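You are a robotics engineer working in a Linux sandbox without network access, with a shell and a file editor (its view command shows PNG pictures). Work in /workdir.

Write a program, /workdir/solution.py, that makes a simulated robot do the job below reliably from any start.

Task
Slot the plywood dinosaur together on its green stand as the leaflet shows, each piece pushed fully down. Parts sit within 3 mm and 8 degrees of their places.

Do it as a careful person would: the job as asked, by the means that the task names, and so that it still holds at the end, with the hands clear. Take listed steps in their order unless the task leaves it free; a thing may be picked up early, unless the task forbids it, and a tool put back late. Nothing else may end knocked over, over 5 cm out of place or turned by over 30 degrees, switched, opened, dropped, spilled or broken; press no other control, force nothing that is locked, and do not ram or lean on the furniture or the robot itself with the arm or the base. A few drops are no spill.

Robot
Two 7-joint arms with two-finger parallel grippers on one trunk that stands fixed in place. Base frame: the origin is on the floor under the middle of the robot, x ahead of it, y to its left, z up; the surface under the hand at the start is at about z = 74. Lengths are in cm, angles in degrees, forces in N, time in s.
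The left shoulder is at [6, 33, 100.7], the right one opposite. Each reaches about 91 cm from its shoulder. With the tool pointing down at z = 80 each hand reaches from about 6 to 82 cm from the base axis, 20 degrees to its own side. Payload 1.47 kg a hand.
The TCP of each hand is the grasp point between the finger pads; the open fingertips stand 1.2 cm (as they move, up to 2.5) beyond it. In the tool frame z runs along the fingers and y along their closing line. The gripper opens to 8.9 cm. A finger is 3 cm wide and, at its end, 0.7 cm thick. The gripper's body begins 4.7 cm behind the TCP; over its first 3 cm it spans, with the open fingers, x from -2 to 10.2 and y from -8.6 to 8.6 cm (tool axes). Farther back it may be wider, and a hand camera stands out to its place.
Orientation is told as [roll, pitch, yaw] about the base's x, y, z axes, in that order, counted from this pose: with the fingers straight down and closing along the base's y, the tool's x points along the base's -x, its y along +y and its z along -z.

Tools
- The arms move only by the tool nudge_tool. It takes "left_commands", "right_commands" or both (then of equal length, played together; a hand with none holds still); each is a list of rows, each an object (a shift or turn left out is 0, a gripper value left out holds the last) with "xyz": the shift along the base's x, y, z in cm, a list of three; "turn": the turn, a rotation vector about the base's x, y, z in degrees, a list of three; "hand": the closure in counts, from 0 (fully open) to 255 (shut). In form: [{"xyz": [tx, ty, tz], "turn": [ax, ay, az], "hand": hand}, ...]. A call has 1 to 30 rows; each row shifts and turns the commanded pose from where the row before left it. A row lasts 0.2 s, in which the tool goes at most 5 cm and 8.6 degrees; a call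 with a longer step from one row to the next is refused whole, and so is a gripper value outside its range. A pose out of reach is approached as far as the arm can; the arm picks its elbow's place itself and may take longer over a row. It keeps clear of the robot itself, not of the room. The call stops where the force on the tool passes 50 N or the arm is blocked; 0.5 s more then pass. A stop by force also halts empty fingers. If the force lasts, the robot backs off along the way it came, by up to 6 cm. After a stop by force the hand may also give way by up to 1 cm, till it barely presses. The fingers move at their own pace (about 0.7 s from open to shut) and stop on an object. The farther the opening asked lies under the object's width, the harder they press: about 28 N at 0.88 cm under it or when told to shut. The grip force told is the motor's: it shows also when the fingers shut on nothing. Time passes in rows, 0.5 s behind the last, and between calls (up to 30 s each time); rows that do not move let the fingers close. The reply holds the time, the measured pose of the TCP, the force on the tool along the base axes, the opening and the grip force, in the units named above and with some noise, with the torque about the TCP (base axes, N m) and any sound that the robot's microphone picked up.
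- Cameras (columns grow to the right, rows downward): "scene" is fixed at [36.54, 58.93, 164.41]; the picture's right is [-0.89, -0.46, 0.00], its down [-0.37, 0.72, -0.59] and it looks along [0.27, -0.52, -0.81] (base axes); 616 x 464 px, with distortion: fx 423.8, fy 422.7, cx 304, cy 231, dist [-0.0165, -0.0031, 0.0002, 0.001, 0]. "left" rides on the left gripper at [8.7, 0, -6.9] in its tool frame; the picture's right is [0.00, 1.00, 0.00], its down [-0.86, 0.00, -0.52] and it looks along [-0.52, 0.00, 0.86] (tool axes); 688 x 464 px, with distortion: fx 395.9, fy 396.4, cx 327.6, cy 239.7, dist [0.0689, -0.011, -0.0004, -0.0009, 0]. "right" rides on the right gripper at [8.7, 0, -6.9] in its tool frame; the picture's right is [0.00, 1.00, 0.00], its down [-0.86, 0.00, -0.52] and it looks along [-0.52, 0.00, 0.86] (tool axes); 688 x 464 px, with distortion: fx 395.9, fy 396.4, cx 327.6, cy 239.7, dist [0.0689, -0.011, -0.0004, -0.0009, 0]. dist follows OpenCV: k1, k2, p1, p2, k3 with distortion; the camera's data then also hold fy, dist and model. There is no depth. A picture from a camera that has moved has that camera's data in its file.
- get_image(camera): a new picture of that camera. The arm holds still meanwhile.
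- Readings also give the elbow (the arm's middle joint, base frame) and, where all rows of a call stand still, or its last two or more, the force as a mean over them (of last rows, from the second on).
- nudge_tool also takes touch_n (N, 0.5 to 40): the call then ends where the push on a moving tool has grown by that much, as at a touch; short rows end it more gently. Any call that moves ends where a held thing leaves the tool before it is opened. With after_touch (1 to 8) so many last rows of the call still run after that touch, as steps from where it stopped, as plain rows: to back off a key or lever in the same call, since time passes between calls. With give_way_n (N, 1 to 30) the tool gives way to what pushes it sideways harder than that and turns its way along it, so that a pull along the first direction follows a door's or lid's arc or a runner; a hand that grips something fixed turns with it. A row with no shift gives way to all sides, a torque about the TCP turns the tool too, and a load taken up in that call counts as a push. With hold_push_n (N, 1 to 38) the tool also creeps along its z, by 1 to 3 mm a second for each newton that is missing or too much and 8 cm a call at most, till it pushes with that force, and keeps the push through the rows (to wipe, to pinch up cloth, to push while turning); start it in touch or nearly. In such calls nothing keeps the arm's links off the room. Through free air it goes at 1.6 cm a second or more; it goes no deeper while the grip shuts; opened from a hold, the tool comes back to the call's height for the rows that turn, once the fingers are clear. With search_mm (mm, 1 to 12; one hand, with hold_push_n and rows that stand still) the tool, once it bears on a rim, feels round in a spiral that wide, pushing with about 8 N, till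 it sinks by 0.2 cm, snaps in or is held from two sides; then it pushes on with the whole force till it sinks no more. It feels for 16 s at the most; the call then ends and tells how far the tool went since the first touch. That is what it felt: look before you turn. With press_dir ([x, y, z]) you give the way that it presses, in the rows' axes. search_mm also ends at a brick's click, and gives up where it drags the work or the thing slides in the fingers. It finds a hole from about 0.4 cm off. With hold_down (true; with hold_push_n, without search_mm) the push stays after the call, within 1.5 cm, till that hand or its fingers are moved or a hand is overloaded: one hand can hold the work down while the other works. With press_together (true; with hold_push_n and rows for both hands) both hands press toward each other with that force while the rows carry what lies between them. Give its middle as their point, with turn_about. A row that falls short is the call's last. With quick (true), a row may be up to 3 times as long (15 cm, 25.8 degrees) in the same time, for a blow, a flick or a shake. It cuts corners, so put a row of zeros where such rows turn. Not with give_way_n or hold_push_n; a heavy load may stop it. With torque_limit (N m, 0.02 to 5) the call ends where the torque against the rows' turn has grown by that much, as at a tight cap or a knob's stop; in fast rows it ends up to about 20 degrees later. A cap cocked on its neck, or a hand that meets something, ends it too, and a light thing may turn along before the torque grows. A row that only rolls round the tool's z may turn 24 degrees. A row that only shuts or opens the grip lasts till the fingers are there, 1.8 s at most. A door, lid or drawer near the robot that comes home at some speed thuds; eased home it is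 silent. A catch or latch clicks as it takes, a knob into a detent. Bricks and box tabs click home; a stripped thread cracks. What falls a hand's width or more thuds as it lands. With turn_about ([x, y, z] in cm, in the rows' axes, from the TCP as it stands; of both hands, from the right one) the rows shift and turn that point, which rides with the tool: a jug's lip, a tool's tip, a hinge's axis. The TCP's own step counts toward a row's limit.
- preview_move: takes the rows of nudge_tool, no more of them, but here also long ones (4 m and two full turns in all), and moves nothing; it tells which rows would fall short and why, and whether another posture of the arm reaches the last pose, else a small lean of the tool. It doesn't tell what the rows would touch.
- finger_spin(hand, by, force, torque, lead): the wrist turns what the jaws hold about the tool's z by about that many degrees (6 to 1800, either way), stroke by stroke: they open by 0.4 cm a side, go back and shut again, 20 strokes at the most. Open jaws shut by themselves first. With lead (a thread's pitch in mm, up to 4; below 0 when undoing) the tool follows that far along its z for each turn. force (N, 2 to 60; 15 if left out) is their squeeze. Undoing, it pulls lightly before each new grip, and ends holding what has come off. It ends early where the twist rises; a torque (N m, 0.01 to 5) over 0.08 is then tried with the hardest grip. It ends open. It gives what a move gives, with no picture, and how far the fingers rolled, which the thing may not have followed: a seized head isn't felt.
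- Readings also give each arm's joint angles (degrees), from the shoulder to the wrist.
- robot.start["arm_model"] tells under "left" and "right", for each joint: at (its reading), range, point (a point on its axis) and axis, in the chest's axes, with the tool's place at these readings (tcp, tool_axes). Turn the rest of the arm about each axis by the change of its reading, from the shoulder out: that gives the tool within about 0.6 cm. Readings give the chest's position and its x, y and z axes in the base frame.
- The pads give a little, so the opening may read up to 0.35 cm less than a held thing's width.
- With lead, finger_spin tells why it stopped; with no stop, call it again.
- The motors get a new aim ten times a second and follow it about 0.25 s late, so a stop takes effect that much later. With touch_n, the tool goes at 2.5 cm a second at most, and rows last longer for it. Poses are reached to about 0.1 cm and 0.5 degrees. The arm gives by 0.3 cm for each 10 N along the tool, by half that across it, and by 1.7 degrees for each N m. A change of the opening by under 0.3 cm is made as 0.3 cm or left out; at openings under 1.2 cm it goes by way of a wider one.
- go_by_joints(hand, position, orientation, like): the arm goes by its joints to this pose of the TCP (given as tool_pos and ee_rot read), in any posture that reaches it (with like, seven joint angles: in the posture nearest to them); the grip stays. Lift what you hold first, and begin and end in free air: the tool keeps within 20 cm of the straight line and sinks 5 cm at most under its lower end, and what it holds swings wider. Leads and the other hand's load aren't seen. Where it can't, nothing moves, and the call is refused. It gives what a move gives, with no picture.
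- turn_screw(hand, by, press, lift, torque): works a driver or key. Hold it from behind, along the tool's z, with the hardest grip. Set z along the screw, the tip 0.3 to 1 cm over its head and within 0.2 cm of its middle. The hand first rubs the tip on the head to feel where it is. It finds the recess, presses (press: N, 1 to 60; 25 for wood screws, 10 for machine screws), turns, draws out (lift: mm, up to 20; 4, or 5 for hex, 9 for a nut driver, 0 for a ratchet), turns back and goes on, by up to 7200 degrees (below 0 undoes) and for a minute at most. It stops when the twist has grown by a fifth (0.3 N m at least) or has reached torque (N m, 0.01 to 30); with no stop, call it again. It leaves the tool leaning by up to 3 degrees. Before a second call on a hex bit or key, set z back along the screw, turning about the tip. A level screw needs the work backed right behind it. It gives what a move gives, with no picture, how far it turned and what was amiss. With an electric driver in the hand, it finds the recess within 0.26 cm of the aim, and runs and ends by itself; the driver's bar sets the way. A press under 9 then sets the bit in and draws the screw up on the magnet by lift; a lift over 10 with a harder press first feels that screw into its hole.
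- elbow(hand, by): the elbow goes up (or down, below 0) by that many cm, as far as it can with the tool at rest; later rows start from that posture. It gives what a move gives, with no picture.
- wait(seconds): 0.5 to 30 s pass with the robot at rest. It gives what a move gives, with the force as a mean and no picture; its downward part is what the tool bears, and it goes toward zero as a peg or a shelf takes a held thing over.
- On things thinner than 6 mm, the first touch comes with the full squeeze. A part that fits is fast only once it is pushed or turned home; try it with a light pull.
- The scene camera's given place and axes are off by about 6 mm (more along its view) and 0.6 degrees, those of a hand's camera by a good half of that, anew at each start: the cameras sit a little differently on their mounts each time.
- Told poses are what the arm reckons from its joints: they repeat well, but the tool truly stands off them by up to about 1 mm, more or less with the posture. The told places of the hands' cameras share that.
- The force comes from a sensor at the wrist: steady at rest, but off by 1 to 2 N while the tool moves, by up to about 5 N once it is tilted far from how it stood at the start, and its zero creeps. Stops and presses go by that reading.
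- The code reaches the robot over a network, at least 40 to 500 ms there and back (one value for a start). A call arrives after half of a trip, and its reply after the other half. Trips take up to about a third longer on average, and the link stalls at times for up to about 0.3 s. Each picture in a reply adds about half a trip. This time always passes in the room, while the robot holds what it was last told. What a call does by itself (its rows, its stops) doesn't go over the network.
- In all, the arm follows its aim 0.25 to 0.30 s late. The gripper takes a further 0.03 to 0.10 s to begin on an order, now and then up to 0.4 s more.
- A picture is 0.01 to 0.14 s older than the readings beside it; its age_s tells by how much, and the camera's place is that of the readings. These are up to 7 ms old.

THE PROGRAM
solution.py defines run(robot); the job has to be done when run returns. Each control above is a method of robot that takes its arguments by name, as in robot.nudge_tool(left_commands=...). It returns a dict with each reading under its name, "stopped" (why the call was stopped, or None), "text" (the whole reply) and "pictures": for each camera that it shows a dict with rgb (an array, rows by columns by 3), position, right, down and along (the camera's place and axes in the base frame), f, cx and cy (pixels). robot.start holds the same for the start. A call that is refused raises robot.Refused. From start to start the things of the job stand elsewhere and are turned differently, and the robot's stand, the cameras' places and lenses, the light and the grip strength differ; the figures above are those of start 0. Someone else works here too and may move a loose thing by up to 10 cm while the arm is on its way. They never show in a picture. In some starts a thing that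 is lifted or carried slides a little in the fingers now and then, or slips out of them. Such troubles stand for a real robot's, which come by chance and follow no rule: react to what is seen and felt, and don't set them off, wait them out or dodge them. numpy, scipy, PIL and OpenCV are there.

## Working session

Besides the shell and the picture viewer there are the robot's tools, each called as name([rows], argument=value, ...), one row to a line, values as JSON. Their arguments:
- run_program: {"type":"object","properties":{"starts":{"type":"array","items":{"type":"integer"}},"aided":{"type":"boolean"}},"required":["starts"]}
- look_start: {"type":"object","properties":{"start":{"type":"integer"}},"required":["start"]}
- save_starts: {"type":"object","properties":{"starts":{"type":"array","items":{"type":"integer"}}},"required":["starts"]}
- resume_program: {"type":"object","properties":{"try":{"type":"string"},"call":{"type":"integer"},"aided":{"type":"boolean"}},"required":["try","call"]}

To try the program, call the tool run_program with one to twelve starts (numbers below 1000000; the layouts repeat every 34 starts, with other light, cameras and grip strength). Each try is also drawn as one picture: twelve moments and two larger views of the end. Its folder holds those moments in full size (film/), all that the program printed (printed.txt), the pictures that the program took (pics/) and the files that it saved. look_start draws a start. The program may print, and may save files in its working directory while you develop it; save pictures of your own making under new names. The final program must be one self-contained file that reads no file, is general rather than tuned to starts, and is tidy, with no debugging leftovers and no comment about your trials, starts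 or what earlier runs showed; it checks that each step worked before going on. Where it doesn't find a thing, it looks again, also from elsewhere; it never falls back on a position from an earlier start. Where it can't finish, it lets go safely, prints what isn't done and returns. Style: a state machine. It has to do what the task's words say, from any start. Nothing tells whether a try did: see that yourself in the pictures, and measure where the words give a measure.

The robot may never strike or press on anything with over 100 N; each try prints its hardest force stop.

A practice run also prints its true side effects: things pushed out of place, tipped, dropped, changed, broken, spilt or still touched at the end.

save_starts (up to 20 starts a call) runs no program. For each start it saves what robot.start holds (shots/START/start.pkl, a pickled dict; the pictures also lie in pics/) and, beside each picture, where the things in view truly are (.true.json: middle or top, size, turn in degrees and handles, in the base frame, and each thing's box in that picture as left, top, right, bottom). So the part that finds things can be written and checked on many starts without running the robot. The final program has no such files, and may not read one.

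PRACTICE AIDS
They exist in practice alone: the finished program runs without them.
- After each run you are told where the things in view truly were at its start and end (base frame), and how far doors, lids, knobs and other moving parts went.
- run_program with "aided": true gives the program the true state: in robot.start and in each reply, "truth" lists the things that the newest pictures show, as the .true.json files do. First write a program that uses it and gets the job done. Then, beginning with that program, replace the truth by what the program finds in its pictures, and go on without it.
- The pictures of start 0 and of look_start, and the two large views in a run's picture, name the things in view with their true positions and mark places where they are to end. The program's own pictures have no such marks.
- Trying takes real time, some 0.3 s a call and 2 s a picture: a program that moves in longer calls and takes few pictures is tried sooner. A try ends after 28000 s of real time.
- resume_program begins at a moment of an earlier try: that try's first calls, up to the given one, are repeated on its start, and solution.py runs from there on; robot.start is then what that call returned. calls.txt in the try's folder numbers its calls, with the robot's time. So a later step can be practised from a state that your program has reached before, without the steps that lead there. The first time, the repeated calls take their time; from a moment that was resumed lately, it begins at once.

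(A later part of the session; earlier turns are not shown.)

```bash
cd /workdir && cat src/00_head.py src/10_geometry.py src/40_arm.py
```

```text
"""Slots the plywood dinosaur together on its green stand."""

import contextlib
import copy
import itertools
import math
from collections import namedtuple

import cv2
import numpy as np
from scipy.spatial.transform import Rotation, Slerp


# ---------------------------------------------------------------- poses (4 x 4, cm and degrees)

def pose(xyz=(0, 0, 0), rot=None):
    T = np.eye(4)
    T[:3, 3] = xyz
    if rot is not None:
        T[:3, :3] = rot
    return T


def poses_at(places, attitudes=Rotation.identity()):
    poses = np.tile(np.eye(4), (len(places), 1, 1))
    poses[:, :3, :3], poses[:, :3, 3] = attitudes.as_matrix(), places
    return poses


def shift(x=0.0, y=0.0, z=0.0):
    return pose((x, y, z))


def turn(axis, degrees):
    c, s = math.cos(math.radians(degrees)), math.sin(math.radians(degrees))
    i, j = {"x": (1, 2), "y": (2, 0), "z": (0, 1)}[axis]
    T = np.eye(4)
    T[i, i], T[i, j], T[j, i], T[j, j] = c, -s, s, c
    return T


def inverse(T):
    return pose(-T[:3, :3].T @ T[:3, 3], T[:3, :3].T)


def apply(T, points):
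    return np.asarray(points) @ T[:3, :3].T + T[:3, 3]


def rot_matrix(vector):
    return cv2.Rodrigues(np.asarray(vector, float))[0]


def rot_vector(matrix):
    return Rotation.from_matrix(matrix).as_rotvec()


def gap(A, B):
    """Distance and angle between two poses."""
    angle = np.linalg.norm(rot_vector(A[:3, :3].T @ B[:3, :3]))
    return np.linalg.norm(A[:3, 3] - B[:3, 3]), math.degrees(angle)


def grid(xs, ys, z):
    """Points in rows and columns."""
    return np.stack(np.broadcast_arrays(xs[None], ys[:, None], float(z)), -1)


def bearing(vector):
    return math.degrees(math.atan2(vector[1], vector[0]))


def wrap(degrees):
    return (degrees + 180) % 360 - 180


def by_cost(options):
    return sorted(options, key=lambda option: option[0])


def best_of(options):
    return max(options, key=lambda option: option[0])


# ---------------------------------------------------------------- shapes

class Shape:
    """An outline in x and y (with holes, if more loops follow), drawn out from z0 to z1."""

    CELL = 0.04
    BORDER = 3.0

    def __init__(self, loops, z0, z1, colour, spacing=0.3):
        self.loops = [self._wound(np.array(loop, float), outer=i == 0) for i, loop in enumerate(loops)]
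        self.colour = colour
        self.low = np.append(self.loops[0].min(0), z0)
        self.high = np.append(self.loops[0].max(0), z1)
        self.middle = (self.low + self.high) / 2
        self.radius = math.dist(self.low, self.middle)
        self._map_distances()
        self._sample_edges(spacing)

    @staticmethod
    def _wound(loop, outer):
        ahead = np.roll(loop, -1, 0)
        anticlockwise = np.sum(loop[:, 0] * ahead[:, 1] - loop[:, 1] * ahead[:, 0]) > 0
        return loop if anticlockwise == outer else loop[::-1]

    def _map_distances(self):
        self.corner = self.low[:2] - self.BORDER
        size = np.ceil((self.high[:2] + self.BORDER - self.corner) / self.CELL).astype(int)
        solid = np.zeros(size[::-1], np.uint8)
        cv2.fillPoly(solid, [np.round((loop - self.corner) / self.CELL * 16).astype(np.int32)
                             for loop in self.loops], 1, shift=4)
        outside = cv2.distanceTransform(1 - solid, cv2.DIST_L2, 5)
        inside = cv2.distanceTransform(solid, cv2.DIST_L2, 5)
        self.distances = (outside - inside + solid) * self.CELL
        self.area = solid.sum() * self.CELL ** 2

    def _sample_edges(self, spacing):
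        """Points on all edges, with the edge's direction and the normals of its two faces."""
        rows = []
        z0, z1 = self.low[2], self.high[2]
        for loop in self.loops:
            sides = np.roll(loop, -1, 0) - loop
            lengths = np.linalg.norm(sides, axis=1)
            along = sides / lengths[:, None]
            out = along[:, ::-1] * (1, -1)
            for i, corner in enumerate(loop):
                count = int(lengths[i] / spacing + 0.25)
                for k in range(count):
                    point = corner + sides[i] * (k + 0.5) / count
                    rows += [[*point, z, *along[i], 0, 0, 0, side, *out[i], 0] for z, side in ((z0, -1), (z1, 1))]
                if along[i] @ out[i - 1] < -1e-6:
                    count = max(2, int((z1 - z0) / spacing))
                    rows += [[*corner, z0 + (z1 - z0) * (k + 1) / (count + 1), 0, 0, 1, *out[i - 1], 0, *out[i], 0]
                             for k in range(count)]
        self.points, self.tangents, self.normals_a, self.normals_b = np.split(np.array(rows), 4, axis=1)
        self.sharp = np.sum(self.normals_a * self.normals_b, 1) < 0.6

    def outline_distance(self, points):
        """Distance from the outline in x and y; below zero inside."""
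        cell = np.rint((points[..., :2] - self.corner) / self.CELL).astype(int)
        rows, columns = self.distances.shape
        return self.distances[np.clip(cell[..., 1], 0, rows - 1), np.clip(cell[..., 0], 0, columns - 1)]

    def box_distance(self, points):
        return (np.abs(points - self.middle) - (self.high - self.middle)).max(-1)

    def is_near(self, points, margin):
        """Whether any of the points is within the margin (up to BORDER) of the solid."""
        points = points[self.box_distance(points) < margin]
        return len(points) > 0 and self.outline_distance(points).min() < margin

    def holds(self, points):
        return (self.box_distance(points) < 0) & (self.outline_distance(points) < 0)

    def rim(self):
        """Points on the outline in the middle plane, and the outward normals there."""
        top = self.normals_a[:, 2] > 0
        return self.points[top] - (0, 0, self.high[2] - self.middle[2]), self.normals_b[top]

    def wall_points(self, spacing):
        """The outline at both faces, and in layers between them."""
        half = self.high[2] - self.middle[2]
        return np.vstack([self.rim()[0] + (0, 0, z) for z in np.linspace(-half, half, 2 + int(2 * half / spacing))])

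    def inner_points(self, spacing, margin):
        """A grid of points in the middle plane, at least margin inside the outline."""
        half = np.floor((self.high - self.middle)[:2] / spacing)
        points = grid(*(np.arange(-n, n + 1) * spacing for n in half), 0).reshape(-1, 3) + self.middle
        return points[self.outline_distance(points) < -margin]

    def cuts(self, points, eye, margin):
        """How far from the eye (0) to each point (1) the line of sight meets the solid, grown by margin;
        infinite where it doesn't."""
        ray = points - eye
        ray[np.abs(ray) < 1e-9] = 1e-9
        a, b = (self.low - margin - eye) / ray, (self.high + margin - eye) / ray
        enter = np.maximum(np.minimum(a, b).max(1), 0)
        leave = np.minimum(np.maximum(a, b).min(1), 1)
        near = enter < leave
        steps = enter[near, None] + (leave - enter)[near, None] * np.linspace(0, 1, 20)
        inside = self.outline_distance(eye + steps[..., None] * ray[near, None]) < margin
        shares = np.full(len(points), np.inf)
        shares[near] = np.where(inside, steps, np.inf).min(1)
        return shares

    def hides(self, points, eye, margin):
        return np.isfinite(self.cuts(points, eye, margin))


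class Link:
    """One pose in a chain of poses. A fit may change it by about sigma (three cm, three degrees)."""

    def __init__(self, T, sigma=(0,) * 6):
        self.reset(T, sigma)

    def reset(self, T, sigma):
        self.base = self.T = T
        self.sigma = np.array(sigma, float) * ((1,) * 3 + (math.radians(1),) * 3)
        self.change = np.zeros(6)

    def step(self, step):
        self.change = self.change + step
        by = self.change * self.sigma
        self.T = self.base @ pose(by[:3], rot_matrix(by[3:]))


def chained(chain):
    T = np.eye(4)
    for link in chain:
        T = T @ link.T
    return T


class Body:
    """A shape at the end of a chain of links."""

    def __init__(self, shape, *chain):
        self.shape, self.chain = shape, chain

    @property
    def T(self):
        return chained(self.chain)

    @property
    def middle(self):
        return apply(self.T, self.shape.middle)


# ---------------------------------------------------------------- the arms

DOWN = turn("y", 180)
TIP = 2.5
FULL_OPENING = 8.9
WRIST_BEHIND, WRIST_ASIDE, LONGEST_STRETCH = 24.7, 7.6, 63.3
ROW_CM, ROW_DEGREES, ROWS_A_CALL = 4.0, 8.0, 30
FINEST_SHIFT, FINEST_TURN = 0.1, 0.5

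# The hand: fingers as seen along the tool's x (from the pad's lower edge), the rest as seen along its y.
ALONG_X = pose(rot=[[0, 0, 1], [1, 0, 0], [0, 1, 0]])
FINGER = [Shape([[(0, 0), (0.72, 0), (0.72, -4), (0, -4)]], -1.6, 1.6, None),
          Shape([[(0.7, -1.3), (1.45, -1.3), (1.45, -4), (0.7, -4)]], -0.9, 0.9, None),
          Shape([[(0, -3.9), (1.7, -3.9), (3.5, -5.7), (4.4, -8), (4.4, -10), (0, -10)]], -1.9, 1.9, None, 0.5)]
PALM = [Shape([[(-2, -4.7), (2, -4.7), (4.5, -9), (4.5, -28), (-6.5, -28), (-6.5, -11), (-2, -7.7)]], -5, 5, None, 0.6),
        Shape([[(7, -7.5), (10.2, -5.6), (12, -8.7), (4, -17), (4, -12)]], -2, 2, None, 0.6)]
# The wrist as seen along its axis, with x up the forearm.
WRIST = Shape([arc((0, 0), (4.3, 4.3), 90, 270, 7) + [(16, -4.3), (16, 4.3)]], -9.3, 9.3, None, 1.0)


def tip_length(opening):
    """How far the fingertips stand beyond the TCP."""
    return TIP - 5.5 + math.sqrt(5.5 ** 2 - (opening / 2 - 0.85) ** 2)


def finger_bodies(T, opening):
    return [Body(shape, Link(T @ turn("z", side) @ shift(0, opening / 2, tip_length(opening)) @ ALONG_X))
            for side in (0, 180) for shape in FINGER]


def hand_bodies(T, opening):
    return finger_bodies(T, opening) + [Body(shape, Link(T @ UPRIGHT)) for shape in PALM]


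def clamped(T):
    """A piece's pose in the tool's frame once the pads have pressed it flat between them."""
    normal = np.array([0, math.copysign(1, T[1, 2]), 0])
    across = T[:3, 0] * (1, 0, 1) / math.hypot(T[0, 0], T[2, 0])
    return pose(T[:3, 3] * (1, 0, 1), np.column_stack([across, np.cross(normal, across), normal]))


def pointing_down(T):
    """The nearest tool pose with the fingers straight down."""
    level = T @ DOWN
    return shift(*T[:3, 3]) @ turn("z", bearing((level[0, 0] + level[1, 1], level[1, 0] - level[0, 1]))) @ DOWN


def camera_pose(picture):
    u, _, vt = np.linalg.svd(np.array([picture["right"], picture["down"], picture["along"]]).T)
    return pose(picture["position"], u @ vt)


def colour_cast(rgb):
    """The colour that the camera gives to grey, from the table and the other pale things."""
    pixels = np.asarray(rgb, float)[::4, ::4].reshape(-1, 3) + 1
    cast = np.ones(3)
    for most in (0.3, 0.15):
        even = pixels / cast
        pale = pixels[(even.min(1) > (1 - most) * even.max(1)) & (even.max(1) > np.percentile(even.max(1), 25))]
        if len(pale) > 200:
            cast = np.median(pale / pale.mean(1, keepdims=True), 0)
    return cast


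class Trouble(Exception):
    """A step did not go as it should."""


class Arm:
    """One arm with its gripper and camera."""

    def __init__(self, robot, side):
        self.robot, self.side = robot, side
        self.sign = 1 if side == "left" else -1
        start = robot.start
        chest = pose(start["chest position"], np.array(start["chest axes"]).T)
        self.shoulder = apply(chest, start["arm_model"][side]["point"][0])
        self.link = Link(np.eye(4))
        self.other, self.holding = None, False
        self._read(start)
        picture = start["pictures"][side]
        self.white = colour_cast(picture["rgb"])
        self.mounts = [inverse(self.T) @ camera_pose(picture)]
        self.mount = self.mounts[0]
        self.mount_error = Link(np.eye(4), (0.25,) * 6)

    @property
    def T(self):
        return self.link.T

    def _read(self, reply):
        def value(name):
            return reply[f"{self.side}_{name}"]
        attitude = Rotation.from_euler("xyz", value("ee_rot"), degrees=True).as_matrix()
        self.link.reset(pose(value("tool_pos"), attitude) @ DOWN, (0,) * 6)
        self.opening, self.joints = value("grip_width"), value("joint angles")

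    def _call(self, tool, **arguments):
        """Runs one of the robot's moves and checks that neither hand has lost its piece; False if it was stopped."""
        reply = tool(**arguments)
        self._read(reply)
        for arm in (self, self.other):
            has_left = all(words in str(reply["stopped"]) for words in (f"{arm.side} hand", "left the tool"))
            if arm.holding and (has_left or reply[f"{arm.side}_grip_width"] < PLY / 2):
                arm.holding = False
                arm._read(reply)
                raise Trouble(f"the piece slipped out of the {arm.side} hand")
        return not reply["stopped"]

    # Seeing

    def look(self):
        picture = self.robot.get_image(camera=self.side)["pictures"][self.side]
        camera = camera_pose(picture)
        self.mounts.append(inverse(self.T) @ camera)
        mounts = np.array(self.mounts)
        self.mount = pose(mounts[:, :3, 3].mean(0), Rotation.from_matrix(mounts[:, :3, :3]).mean().as_matrix())
        self.link.reset(camera @ inverse(self.mount), (0,) * 6)
        return View(picture, (Link(camera, (0.06,) * 6), self.mount_error), self.white,
                    finger_bodies(self.T, self.opening))

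    def sighting(self, point, distance, heading, tilt):
        """The tool pose at which the camera looks at the point. Tilt leans the tool away from the camera's side."""
        T = turn("z", heading) @ turn("y", tilt) @ DOWN
        return shift(*(point - apply(T @ self.mount, (0, 0, distance)))) @ T

    # Reaching

    def stretch(self, T):
        """From the shoulder to the wrist (cm), and how far the last joint is off its middle (degrees)."""
        to_wrist = (0, 0, -WRIST_BEHIND) - apply(inverse(T), self.shoulder)
        return math.hypot(math.hypot(*to_wrist[:2]) - WRIST_ASIDE, to_wrist[2]), bearing(to_wrist)

    def reaches(self, T, spare=0):
        length, roll = self.stretch(T)
        return 25 < length < LONGEST_STRETCH - spare and abs(roll) < 145

    def strain(self, T):
        length, roll = max(self.stretch(T), self.stretch(shift(z=6) @ T))
        return (max(0, length - 56) / 6) ** 2 + max(0, length - 61.5) ** 2 + (roll / 120) ** 2

    def is_wound_up(self):
        return max(abs(angle) for angle in self.joints[0:5:2]) > 120 or abs(self.joints[6]) > 165

    def wrist(self, T):
        """The body of the wrist, with the tool at T."""
        joint = T @ turn("z", self.stretch(T)[1]) @ shift(-WRIST_ASIDE, 0, -WRIST_BEHIND) @ UPRIGHT
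        return Body(WRIST, Link(joint @ turn("z", bearing(apply(inverse(joint), self.shoulder + (0, 0, 40))))))

    def bodies(self, T, opening):
        return hand_bodies(T, opening) + [self.wrist(T)]

    def outline(self, T):
        """Points along the middle of the hand, its camera and the forearm, with the tool at T."""
        hand = apply(T, [(0, 0, 0), (0, 0, -8), (9, 0, -8), (0, 0, -16), (0, 0, -WRIST_BEHIND)])
        return np.vstack([hand, np.linspace(hand[-1], self.shoulder + (0, 0, 29), 8)])

    def room(self, T):
        """How far this arm's middle line, with the tool at T, is from that of the other arm."""
        return np.linalg.norm(self.outline(T)[:, None] - self.other.outline(self.other.T), axis=-1).min()

    def way(self, start, target):
        """Poses on the straight way between two poses, turning the way round that the last joint allows."""
        def heading(T):
            about = bearing(apply(T, (0, 0, -WRIST_BEHIND)) - self.shoulder) + 180 + self.stretch(T)[1]
            return about + wrap(bearing(-pointing_down(T)[:, 0]) - about)
        first, last = heading(start), heading(target)
        lean, end = (turn("z", -first) @ start)[:3, :3], (turn("z", -last) @ target)[:3, :3]
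        swing = rot_vector(end @ lean.T)
        count = 2 + int(max(gap(start, target)[0] / 2, abs(last - first) / 5, np.linalg.norm(swing) / 0.1))
        return [shift(*(start[:3, 3] + t * (target - start)[:3, 3])) @ turn("z", first + t * (last - first))
                @ pose(rot=rot_matrix(t * swing) @ lean) for t in np.linspace(0, 1, count)]

    # Moving

    def nudge(self, rows, **options):
        return self._call(self.robot.nudge_tool, **{f"{self.side}_commands": rows}, **options)

    def _rows(self, poses, step, step_degrees):
        poses = [self.T, *poses]
        gaps = np.array([gap(a, b) for a, b in zip(poses, poses[1:])]) / (step, step_degrees)
        marks = np.append(0, np.cumsum(gaps.max(1) + 1e-6))
        stops = np.linspace(0, marks[-1], math.ceil(marks[-1]) + 1)
        places = np.stack([np.interp(stops, marks, [T[axis, 3] for T in poses]) for axis in range(3)], 1)
        attitudes = Slerp(marks, Rotation.from_matrix([T[:3, :3] for T in poses]))(stops)
        turns = (attitudes[1:] * attitudes[:-1].inv()).as_rotvec(degrees=True)
        return [{"xyz": xyz.tolist(), "turn": by.tolist()} for xyz, by in zip(np.diff(places, axis=0), turns)]

    def _preview(self, rows):
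        return self.robot.preview_move(**{f"{self.side}_commands": rows[:ROWS_A_CALL]})["text"]

    def can_follow(self, poses):
        return "fall short" not in self._preview(self._rows(poses, 2 * ROW_CM, 2 * ROW_DEGREES))

    def has_posture_for(self, T):
        return "no clear posture" not in self._preview(self._rows([T], 2 * ROW_CM, 2 * ROW_DEGREES))

    def move(self, *poses, step=ROW_CM, **options):
        """Goes through the poses; False where a call was stopped."""
        rows = self._rows(poses, step, ROW_DEGREES)
        return all(self.nudge(rows[i:i + ROWS_A_CALL], **options) for i in range(0, len(rows), ROWS_A_CALL))

    def move_by_joints(self, T):
        """Goes to the pose, with the elbow up and no joint wound up if there is a way; False where there is none."""
        length, roll = self.stretch(T)
        easy = np.array([-self.sign * bearing(apply(T, (0, 0, -WRIST_BEHIND)) - self.shoulder), 2 * length - 90, 0,
                         215 - 2.4 * length, 0, 70, self.sign * roll])
        attitude = Rotation.from_matrix((T @ DOWN)[:3, :3]).as_euler("xyz", degrees=True)
        for like in np.linspace(easy, self.joints, 3):
            with contextlib.suppress(self.robot.Refused):
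                return self._call(self.robot.go_by_joints, hand=self.side, position=T[:3, 3].tolist(),
                                  orientation=attitude.tolist(), like=like.tolist())
        return False

    def settle(self, target, point):
        """Takes out what is left of the error in the pose, most exactly for a point of the tool's frame."""
        for turning in (True, True, False, False, False):
            by = np.degrees(rot_vector(target[:3, :3] @ self.T[:3, :3].T))
            by *= turning * (np.abs(by) > 0.6 * FINEST_TURN)
            off = (target - self.T)[:3, 3] if by.any() else apply(target, point) - apply(self.T, point)
            off *= np.abs(off) > np.array([0.55, 0.55, 1.5]) * FINEST_SHIFT
            if by.any() or off.any():
                self.nudge([{"xyz": np.clip(off, -1, 1).tolist(), "turn": np.clip(by, -3, 3).tolist()}])

    def rise(self, by, **options):
        return self.move(shift(z=by) @ self.T, **options)

    def advance(self, by, **options):
        return self.move(self.T @ shift(z=by), **options)

    def push_down(self, height, force):
        """Pushes down past that height, for as long as the tool sinks. Tells how far above the height it stays."""
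        before = math.inf
        while height < self.T[2, 3] < before - 0.3:
            before = self.T[2, 3]
            self.rise(height - 1.25 - before, step=0.3, touch_n=force)
        return self.T[2, 3] - height

    # Gripping

    def set_opening(self, opening):
        if abs(opening - self.opening) > 0.2:
            self.nudge([{"hand": round(float(np.interp(opening, (0, 0.4, 1.6, FULL_OPENING), (255, 240, 209, 0))))}])

    def grasp(self, width):
        """Shuts the fingers; False unless they stop on something of about that width."""
        self.set_opening(0)
        self.holding = abs(self.opening - width) < 0.4 * width
        return self.holding

    def holds_faces(self):
        return self.opening < 1.4 * PLY

    def let_go(self, opening):
        self.holding = False
        self.set_opening(opening)
```

```bash
cd /workdir && cat src/20_parts.py | cut -c1-200 | head -220; cat src/30_vision.py
```

```text
def arc(centre, radii, start, end, count):
    angles = np.radians(np.linspace(start, end, count))
    return list(np.stack([np.cos(angles), np.sin(angles)], 1) * radii + centre)


def mirrored(half):
    return [(x, y) for x, y in half] + [(-x, y) for x, y in half[::-1] if x > 1e-6]


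# ---------------------------------------------------------------- the kit
# A piece's own frame has x across it, y up from its lowest edge and z through the ply.
# The stand's frame has x toward the tail and z up from the table.

TABLE_Z = 74.0
PLY = 0.6
SLOT = 0.31
CHAMFER = 0.15
UPRIGHT = turn("x", 90)
CROSSWISE = turn("z", 90) @ UPRIGHT
FLIP = turn("y", 180)

# Hue (degrees), its tolerance, and the least and the most saturation.
COLOURS = {
    "wood": (33, 7, 0.36, 0.68), "stand": (105, 17, 0.42, 0.8),
    "red": (0, 7, 0.6, 1), "orange": (20, 6, 0.75, 1), "yellow": (44, 6, 0.7, 1),
    "green": (120, 16, 0.42, 1), "teal": (172, 18, 0.4, 1), "blue": (220, 14, 0.35, 1),
    "purple": (277, 22, 0.35, 1), "pink": (341, 10, 0.45, 0.85), "brown": (21, 6, 0.45, 0.84),
    "white": (0, 360, -1, 0.38),
}
# A face in the shade gets its light from the wood around it, and looks warmer.
IN_SHADE = {
    **COLOURS, "red": (8, 7, 0.55, 1), "green": (95, 18, 0.42, 1), "teal": (125, 40, 0.22, 1), "blue": (250, 35, 0.15, 1),
    "purple": (315, 22, 0.35, 0.62), "pink": (358, 11, 0.45, 0.8), "white": COLOURS["wood"],
}

# The backbone's twelve slots from the head to the tail, and the height of each one's end.
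STATIONS = ["horns", "frill", "red rib", "front legs", "orange rib", "yellow rib", "green rib", "teal rib",
            "hind legs", "blue rib", "purple rib", "pink rib"]
STATION_X = dict(zip(STATIONS, 2.8 * (np.arange(12) - 5.5)))
STATION_SEAT = dict(zip(STATIONS, (2.54, 3.16, 3.94, 4.46, 5.17, 5.69, 5.52, 5.36, 4.56, 3.76, 2.4, 1.3)))
BACKBONE_ON_STAND = shift(0.4, 0, 9.24)
GROOVES = 3.5 * (np.arange(6) - 2.5)
GROOVE_FLOOR = 0.8

LEAFLET = ["front legs", "hind legs", "backbone", "orange rib", "red rib", "teal rib", "green rib", "yellow rib",
           "pink rib", "purple rib", "blue rib", "horns", "frill"]

# Height, end of the slot, and the outer and inner ellipse (half width, half height, height of the middle).
RIBS = {
    "red": (9.6, 4.98, (4.0, 5.24, 2.75), (2.6, 2.77, 0.73)),
    "orange": (10.96, 6.19, (5.0, 5.95, 3.4), (3.62, 3.79, 0.88)),
    "yellow": (11.81, 6.96, (5.7, 6.35, 3.84), (4.3, 4.44, 1.03)),
    "green": (11.35, 6.58, (5.4, 6.12, 3.63), (4.0, 4.04, 1.02)),
    "teal": (10.42, 5.71, (4.7, 5.68, 3.13), (3.33, 3.39, 0.8)),
    "blue": (8.71, 4.19, (3.5, 4.78, 2.31), (2.15, 2.23, 0.46)),
    "purple": (7.72, 3.4, (2.8, 4.25, 1.87), (1.43, 1.52, 0.39)),
    "pink": (6.64, 2.69, (2.2, 3.55, 1.48), (0.82, 1.08, 0.23)),
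}


def upright(T):
    """The pose of a piece at T, without its lean."""
    return shift(*T[:3, 3]) @ turn("z", bearing(T[:, 0])) @ UPRIGHT


def slot_side(seat, mouth):
    """Half of a slot on a piece's middle line, from its end to its mouth."""
    return [(0, seat), (SLOT, seat), (SLOT, mouth + math.copysign(CHAMFER, seat - mouth)), (SLOT + CHAMFER, mouth)]


def rib_outline(height, seat, outer, inner):
    def flank(ellipse, top_x):
        a, b, middle = ellipse
        return arc((0, middle), (a, b), -math.degrees(math.asin(middle / b)),
                   math.degrees(math.acos(top_x / a)), int(3 + 2.5 * b))
    arch = flank(inner, SLOT + CHAMFER)
    knob = arc((0, height - 0.7), (0.7, 0.7), 17, 90, 4)
    return mirrored(slot_side(seat, arch[-1][1]) + arch[-2::-1] + flank(outer, 1.08) + knob)


def legs_outline(height, foot, shoulder):
    leg = [(-1.9, 9.4), (-1.2, 6.9), (-1, 3.2), (-1, CHAMFER), (CHAMFER - 1, 0), (1 - CHAMFER, 0), (1, CHAMFER),
           (1, 3.2), (1.4, 7.07)]
    belly = [(0, 9.1), (foot / 2 - 0.95, 9.18)]
    return mirrored(belly + [(foot + x, y) for x, y in leg] + shoulder + slot_side(height - 1.8, height)[::-1])


def frill_outline():
    half = slot_side(2.0, 0) + arc((0, 3.43), (4.03, 4.25), -54, -22, 3)
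    for angle, lobe in zip((0, 30, 60), arc((0, 3.43), (4.06, 4.25), 0, 60, 3)):
        half += arc(lobe, (0.83, 0.83), angle - 100, angle + 100, 8)
    return mirrored(half + arc((0, 7.68), (0.83, 0.83), -10, 90, 4))


def horns_outline():
    return mirrored(slot_side(1.8, 0) + [(1.7, 0), (2, 0.3), (2, 3.8), (2.3, 6), (1.92, 7.82), (1.7, 8.1), (1.46, 8.1),
                                         (1.31, 7.82), (1.13, 6.2), (0.55, 4.8), (0, 4.8)])


def backbone_outline():
    back = [(-21.47, 0.6), (-21.27, 1.3), (-20.1, 2.76), (-20.1, 4.57), (-18.74, 3.59), (-16.04, 4.66), (-12.72, 5.21),
            (-9.24, 6.37), (-4.24, 7.55), (-1.63, 8.06), (6.11, 7.53), (9.82, 5.88), (13.26, 3.89), (16.24, 2.43),
            (20.05, 0.56)]
    belly = [(-21.47, 0.4), (-21, 0), (-17.05, 0), (-14.54, 0.49), (-11.74, 1.34), (-7.04, 2.41), (-1.56, 3.26),
             (5.26, 3), (9.54, 1.86), (13.04, 0.5), (15.8, 0), (20.05, 0)]

    def slotted(line, names, inward):
        points = [p for p in line if all(abs(p[0] - STATION_X[name]) > 0.55 for name in names)]
        for name in names:
            x, seat = STATION_X[name], STATION_SEAT[name]
            xs = x + np.array([-SLOT - CHAMFER, -SLOT, SLOT, SLOT + CHAMFER])
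            mouth = list(zip(xs, np.interp(xs, *zip(*line)) + inward * CHAMFER * np.array([0, 1, 1, 0])))
            at = sum(p[0] < x for p in points)
            points[at:at] = mouth[:2] + [(x - SLOT, seat), (x + SLOT, seat)] + mouth[2:]
        return points

    legs = [name for name in STATIONS if name.endswith("legs")]
    return slotted(back, [name for name in STATIONS if name not in legs], -1) + slotted(belly, legs, 1)[::-1]


def stand_shape():
    corners = [(13.8, 5.3), (-13.8, 5.3), (-13.8, -5.3), (13.8, -5.3)]
    outline = [p for i, corner in enumerate(corners) for p in arc(corner, (2.2, 2.2), 90 * i, 90 * i + 90, 7)]
    return Shape([outline], 0, 2.6, "stand")


def grooved_shape(width, length, grooves):
    top = [(x + side * 0.375, z) for x in grooves
           for side, z in ((-1, 2.2), (-1, GROOVE_FLOOR), (1, GROOVE_FLOOR), (1, 2.2))]
    outline = [(-width / 2, 0), (-width / 2, 2.2)] + top + [(width / 2, 2.2), (width / 2, 0)]
    return Shape([outline], -length / 2, length / 2, "wood", 0.5)


class Base(Body):
    """What stands flat on the table: the stand, a slotted block, the grooved batten or the leaflet."""

    def __init__(self, name, shape, attitude, size=None, grooves=()):
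        self.name, self.size, self.grooves = name, size, grooves
        self.link = Link(np.eye(4))
        self.found = False
        super().__init__(shape, self.link, Link(attitude))

    def put(self, x, y, yaw, doubt):
        self.link.reset(shift(x, y, TABLE_Z) @ turn("z", yaw), (doubt, doubt, 0.05, 0.05, 0.05, 4 * doubt))

    @property
    def place(self):
        return self.link.T[0, 3], self.link.T[1, 3], bearing(self.link.T[:, 0])


class Piece(Body):
    """A plywood piece. Goal is its pose on the stand; it meets its slot `stroke` above that."""

    def __init__(self, name, outline, colour, goal, stroke, bite):
        super().__init__(Shape([outline], -PLY / 2, PLY / 2, colour))
        self.name, self.goal, self.stroke, self.bite = name, goal, stroke, bite
        self.turns, self.faces = [np.eye(4)], [np.eye(4)]
        (self.faces if name == "backbone" else self.turns).append(FLIP)
        self.holder = self.link = self.last_seen = None

    def attach(self, holder, T, sigma):
        """From now on the piece goes with the holder, at about the pose T in the holder's frame."""
        self.holder, self.link = holder, Link(T, sigma)
        self.chain = (holder.link, self.link)

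    def lose(self):
        self.holder, self.last_seen = None, self.middle


def make_bases():
    block = grooved_shape(21.5, 13, GROOVES)
    grooves = [shift(x, 0, GROOVE_FLOOR) @ CROSSWISE for x in GROOVES]
    return [Base("stand", stand_shape(), np.eye(4), (32, 15, 2.6)),
            Base("batten", grooved_shape(5, 42, [0]), CROSSWISE, (42, 5, 2.2), [shift(z=GROOVE_FLOOR) @ UPRIGHT]),
            Base("block", block, UPRIGHT, (21.5, 13, 2.2), grooves),
            Base("block", block, UPRIGHT, (21.5, 13, 2.2), grooves)]


def make_leaflet():
    return Base("leaflet", Shape([[(9.65, 0), (-3.9, 26.5), (-9.65, 0)]], -21, 21, "white", 0.6), CROSSWISE)


def make_pieces():
    def crossing(name, outline, colour, seat, stroke, bite):
        goal = BACKBONE_ON_STAND @ shift(STATION_X[name], 0, STATION_SEAT[name] - seat) @ CROSSWISE
        return Piece(name, outline, colour, goal, stroke, bite)

    front = legs_outline(14.7, 3.3, [(3.93, 12.1), (3.48, 13), (3.1, 13.7), (2.56, 14.2), (2.02, 14.55), (1.3, 14.7)])
    hind = legs_outline(14.8, 4.4, [(5.03, 12.3), (4.56, 13.1), (4.08, 13.8), (3.42, 14.3), (2.78, 14.65), (2.2, 14.8)])
    pieces = [crossing("front legs", front, "wood", 12.9, 1.8, 3.5),
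              crossing("hind legs", hind, "wood", 13.0, 1.8, 3.5),
              Piece("backbone", backbone_outline(), "wood", BACKBONE_ON_STAND @ UPRIGHT, 4.0, 3.5),
              crossing("horns", horns_outline(), "white", 1.8, 4.2, 3.3),
              crossing("frill", frill_outline(), "brown", 2.0, 4.3, 3.0)]
    pieces += [crossing(f"{colour} rib", rib_outline(*rib), colour, rib[1], 4.2, 2.2) for colour, rib in RIBS.items()]
    return sorted(pieces, key=lambda piece: LEAFLET.index(piece.name))


# ---------------------------------------------------------------- fitting shapes to pictures

class View:
    """A picture, its camera's place, and the bodies that may stand in front of the lens."""

    def __init__(self, picture, chain, white, blinds=()):
        self.chain, self.blinds = chain, list(blinds)
        self.focal = np.array([picture["f"], picture.get("fy", picture["f"])])
        self.centre = np.array([picture["cx"], picture["cy"]])
        self.lens = np.array(picture.get("dist", np.zeros(5)), float)
        self.rgb = cv2.GaussianBlur(np.asarray(picture["rgb"], np.float32) / np.float32(white), (0, 0), 0.7)
        self.size = np.array(self.rgb.shape[1::-1])
        self.masks = {}

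    @property
    def T(self):
        return chained(self.chain)

    def match(self, colour, pixels, palette=COLOURS):
        """How well the pixels have that colour, from 0 to 1."""
        bounds = hue, tolerance, least, most = palette[colour]
        if bounds not in self.masks:
            h, s, v = cv2.split(cv2.cvtColor(self.rgb, cv2.COLOR_RGB2HSV))
            fits = np.clip(2 - np.abs(wrap(h - hue)) / tolerance, 0, 1)
            fits *= np.clip(1 + np.minimum(s - least, most - s) / 0.12, 0, 1)
            self.masks[bounds] = np.uint8(255 * fits * np.clip(v / 10 - 1, 0, 1))
        return self.sample(self.masks[bounds], pixels) / np.float32(255)

    def project(self, points):
        """Pixels of points of the base frame; far outside the picture for those not in view."""
        local = apply(inverse(self.T), points)
        depth = np.maximum(local[..., 2], 0.5)
        x, y = local[..., 0] / depth, local[..., 1] / depth
        k1, k2, p1, p2, k3 = self.lens
        r2 = np.minimum(x * x + y * y, 2)
        gain = 1 + r2 * (k1 + r2 * (k2 + r2 * k3))
        bent = np.stack([x * gain + 2 * p1 * x * y + p2 * (r2 + 2 * x * x),
                         y * gain + 2 * p2 * x * y + p1 * (r2 + 2 * y * y)], -1)
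        return np.where(((r2 < 2) & (depth > 0.5))[..., None], bent * self.focal + self.centre, -1000)

    def shows(self, pixels, border=0):
        return ((pixels >= border) & (pixels <= self.size - 1 - border)).all(-1)

    def distance(self, point):
        """From the camera to the point; infinite if that is outside the picture."""
        return math.dist(self.T[:3, 3], point) if self.shows(self.project(point)) else math.inf

    @staticmethod
    def sample(image, pixels):
        return cv2.remap(image, pixels.astype(np.float32), None, cv2.INTER_LINEAR, borderMode=cv2.BORDER_REPLICATE)

    def unhidden(self, points, bodies, margin=0.1):
        seen = np.ones(len(points), bool)
        eye = self.T[:3, 3]
        for body in [*bodies, *self.blinds]:
            back = inverse(body.T)
            seen[seen] = ~body.shape.hides(apply(back, points[seen]), apply(back, eye), margin)
        return seen


class Edges:
    """The edges of one body that one view should show, and the picture's edges near them."""

    def __init__(self, view, body, others, reach):
        self.view, self.body = view, body
        shape, T = body.shape, body.T
        eye = apply(inverse(T), view.T[:3, 3])
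        sight = eye - shape.points
        far = np.linalg.norm(sight, axis=1)
        sight /= far[:, None]
        facing_a, facing_b = np.sum(sight * shape.normals_a, 1), np.sum(sight * shape.normals_b, 1)
        outline = (facing_a > 0) != (facing_b > 0)
        rim_pixels = facing_b * (shape.high[2] - shape.low[2]) * view.focal[0] / far
        blurred = (shape.tangents[:, 2] == 0) & (rim_pixels > 0.7) & (rim_pixels < 2.5)
        crease = (facing_a > 0) & (rim_pixels > 2.5) & shape.sharp
        end_on = np.abs(np.sum(sight * shape.tangents, 1))
        keep = np.flatnonzero((outline | crease) & ~blurred & (end_on < 0.97))
        keep = keep[view.shows(view.project(apply(T, shape.points[keep])), 4)]
        lifted = shape.points[keep] + 0.03 * (shape.normals_a[keep] + shape.normals_b[keep])
        keep = keep[~shape.hides(lifted, eye, -0.025)]
        keep = keep[view.unhidden(apply(T, shape.points[keep]), [b for b in others if b is not body])]
        self.points, self.outline, self.end_on = shape.points[keep], outline[keep], end_on[keep]
        self.count = len(keep)
        if self.count:
            self.pixels = view.project(apply(T, self.points))
            along = view.project(apply(T, self.points + 0.01 * shape.tangents[keep])) - self.pixels
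            along /= np.linalg.norm(along, axis=1, keepdims=True)
            self.across = along[:, ::-1] * (1, -1)
            inward = -0.01 * (shape.normals_a[keep] + shape.normals_b[keep])
            inward = view.project(apply(T, self.points + inward)) - self.pixels
            self.across[np.sum(inward * self.across, 1) > 0] *= -1
            self._find_steps(along, int(reach) + 4)

    def _find_steps(self, along, reach):
        """Steps of colour on a line across each edge point: where they lie and how likely they are."""
        offsets = np.arange(-reach, reach + 1)
        lines = self.pixels[:, None] + offsets[:, None] * self.across[:, None]
        rgb = sum(self.view.sample(self.view.rgb, lines + k * along[:, None]) for k in (-1.5, 0, 1.5)) / 3
        slope = np.linalg.norm(rgb[:, 2:] - rgb[:, :-2], axis=2)
        before, here, after = slope[:, :-2], slope[:, 1:-1], slope[:, 2:]
        peak = (here >= before) & (here > after)
        self.steps = offsets[2:-2] + peak * 0.5 * (after - before) / np.maximum(2 * here - before - after, 1e-6)
        contrast = here / (rgb[:, 2:-2].mean(2) + 30)
        match = self.view.match(self.body.shape.colour, lines)
        shaded = self.view.match(self.body.shape.colour, lines, IN_SHADE)
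        inside, outside = np.maximum(match, 0.3 * shaded)[:, :-4], match[:, 4:]
        suits = np.where(self.outline[:, None], (0.05 + 0.95 * inside) * (1 - 0.6 * outside),
                         0.05 + 0.6 * np.minimum(inside, outside))
        self.likely = peak * np.clip((contrast - 0.04) / 0.16, 0, 1) * suits

    def moved(self, points):
        return np.sum((self.view.project(points) - self.pixels) * self.across, 1)

    def sensitive_to(self, direction):
        return (np.abs(self.moved(apply(self.body.T, self.points) + 0.1 * direction)) > 0.6) & (self.end_on < 0.8)

    def errors(self, spread):
        """For each point, the pixels to the edge that it most likely belongs to, and a weight."""
        to_steps = self.steps - self.moved(apply(self.body.T, self.points))[:, None]
        votes = self.likely * np.exp(-0.5 * (to_steps / spread) ** 2)
        total = votes.sum(1)
        return np.sum(votes * to_steps, 1) / (total + 1e-9), total / (total + 0.15)

    def jacobian(self, free):
        points = apply(self.body.T, self.points)
        moved = self.moved(points)
        slope = np.stack([(self.moved(points + 1e-3 * axis) - moved) * 1e3 for axis in np.eye(3)], 1)
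        columns = np.zeros((self.count, len(free), 6))
        for chain, sign in ((self.body.chain, 1), (self.view.chain, -1)):
            T = np.eye(4)
            for link in chain:
                axes = (T @ link.base)[:3, :3]
                T = T @ link.T
                if link in free:
                    twist = np.hstack([slope @ axes, np.cross(points - T[:3, 3], slope) @ axes])
                    columns[:, free.index(link)] += sign * twist * link.sigma
        return columns.reshape(self.count, -1)


def edges_in(shots, reach):
    found = [Edges(view, body, [*bodies, *others], reach) for view, bodies, others in shots for body in bodies]
    return [edges for edges in found if edges.count]


def fit(shots, free, reaches=(8, 4, 2)):
    """Moves the free links till the bodies' edges lie on those in the pictures.

    Each shot is (view, bodies to fit, other bodies that may hide them).
    """
    for reach in reaches:
        found = edges_in(shots, reach)
        for spread in np.array([0.6, 0.5, 0.4, 0.35]) * reach:
            spread = max(spread, 0.8)
            normal = np.eye(6 * len(free))
            pull = -np.concatenate([link.change for link in free])
            for edges in found:
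                errors, weights = edges.errors(spread)
                jacobian = edges.jacobian(free)
                weighted = jacobian.T * (weights / (1 + spread ** 2))
                normal += weighted @ jacobian
                pull += weighted @ errors
            for link, step in zip(free, np.linalg.solve(normal, pull).reshape(-1, 6)):
                link.step(step)


def agreement(shots):
    """The share of the bodies' outlines that the pictures show where they should be."""
    weights = [edges.errors(1.0)[1][edges.outline] for edges in edges_in(shots, 2)]
    return sum(np.sum(w > 0.4) for w in weights) / (sum(len(w) for w in weights) + 5)


def agreement_along(shots, direction):
    """The same share among those parts of the outlines that a shift in this direction would move."""
    weights = [edges.errors(1.0)[1][edges.outline & edges.sensitive_to(direction)] for edges in edges_in(shots, 2)]
    return (sum(np.sum(w > 0.4) for w in weights) + 8) / (sum(len(w) for w in weights) + 8)
```

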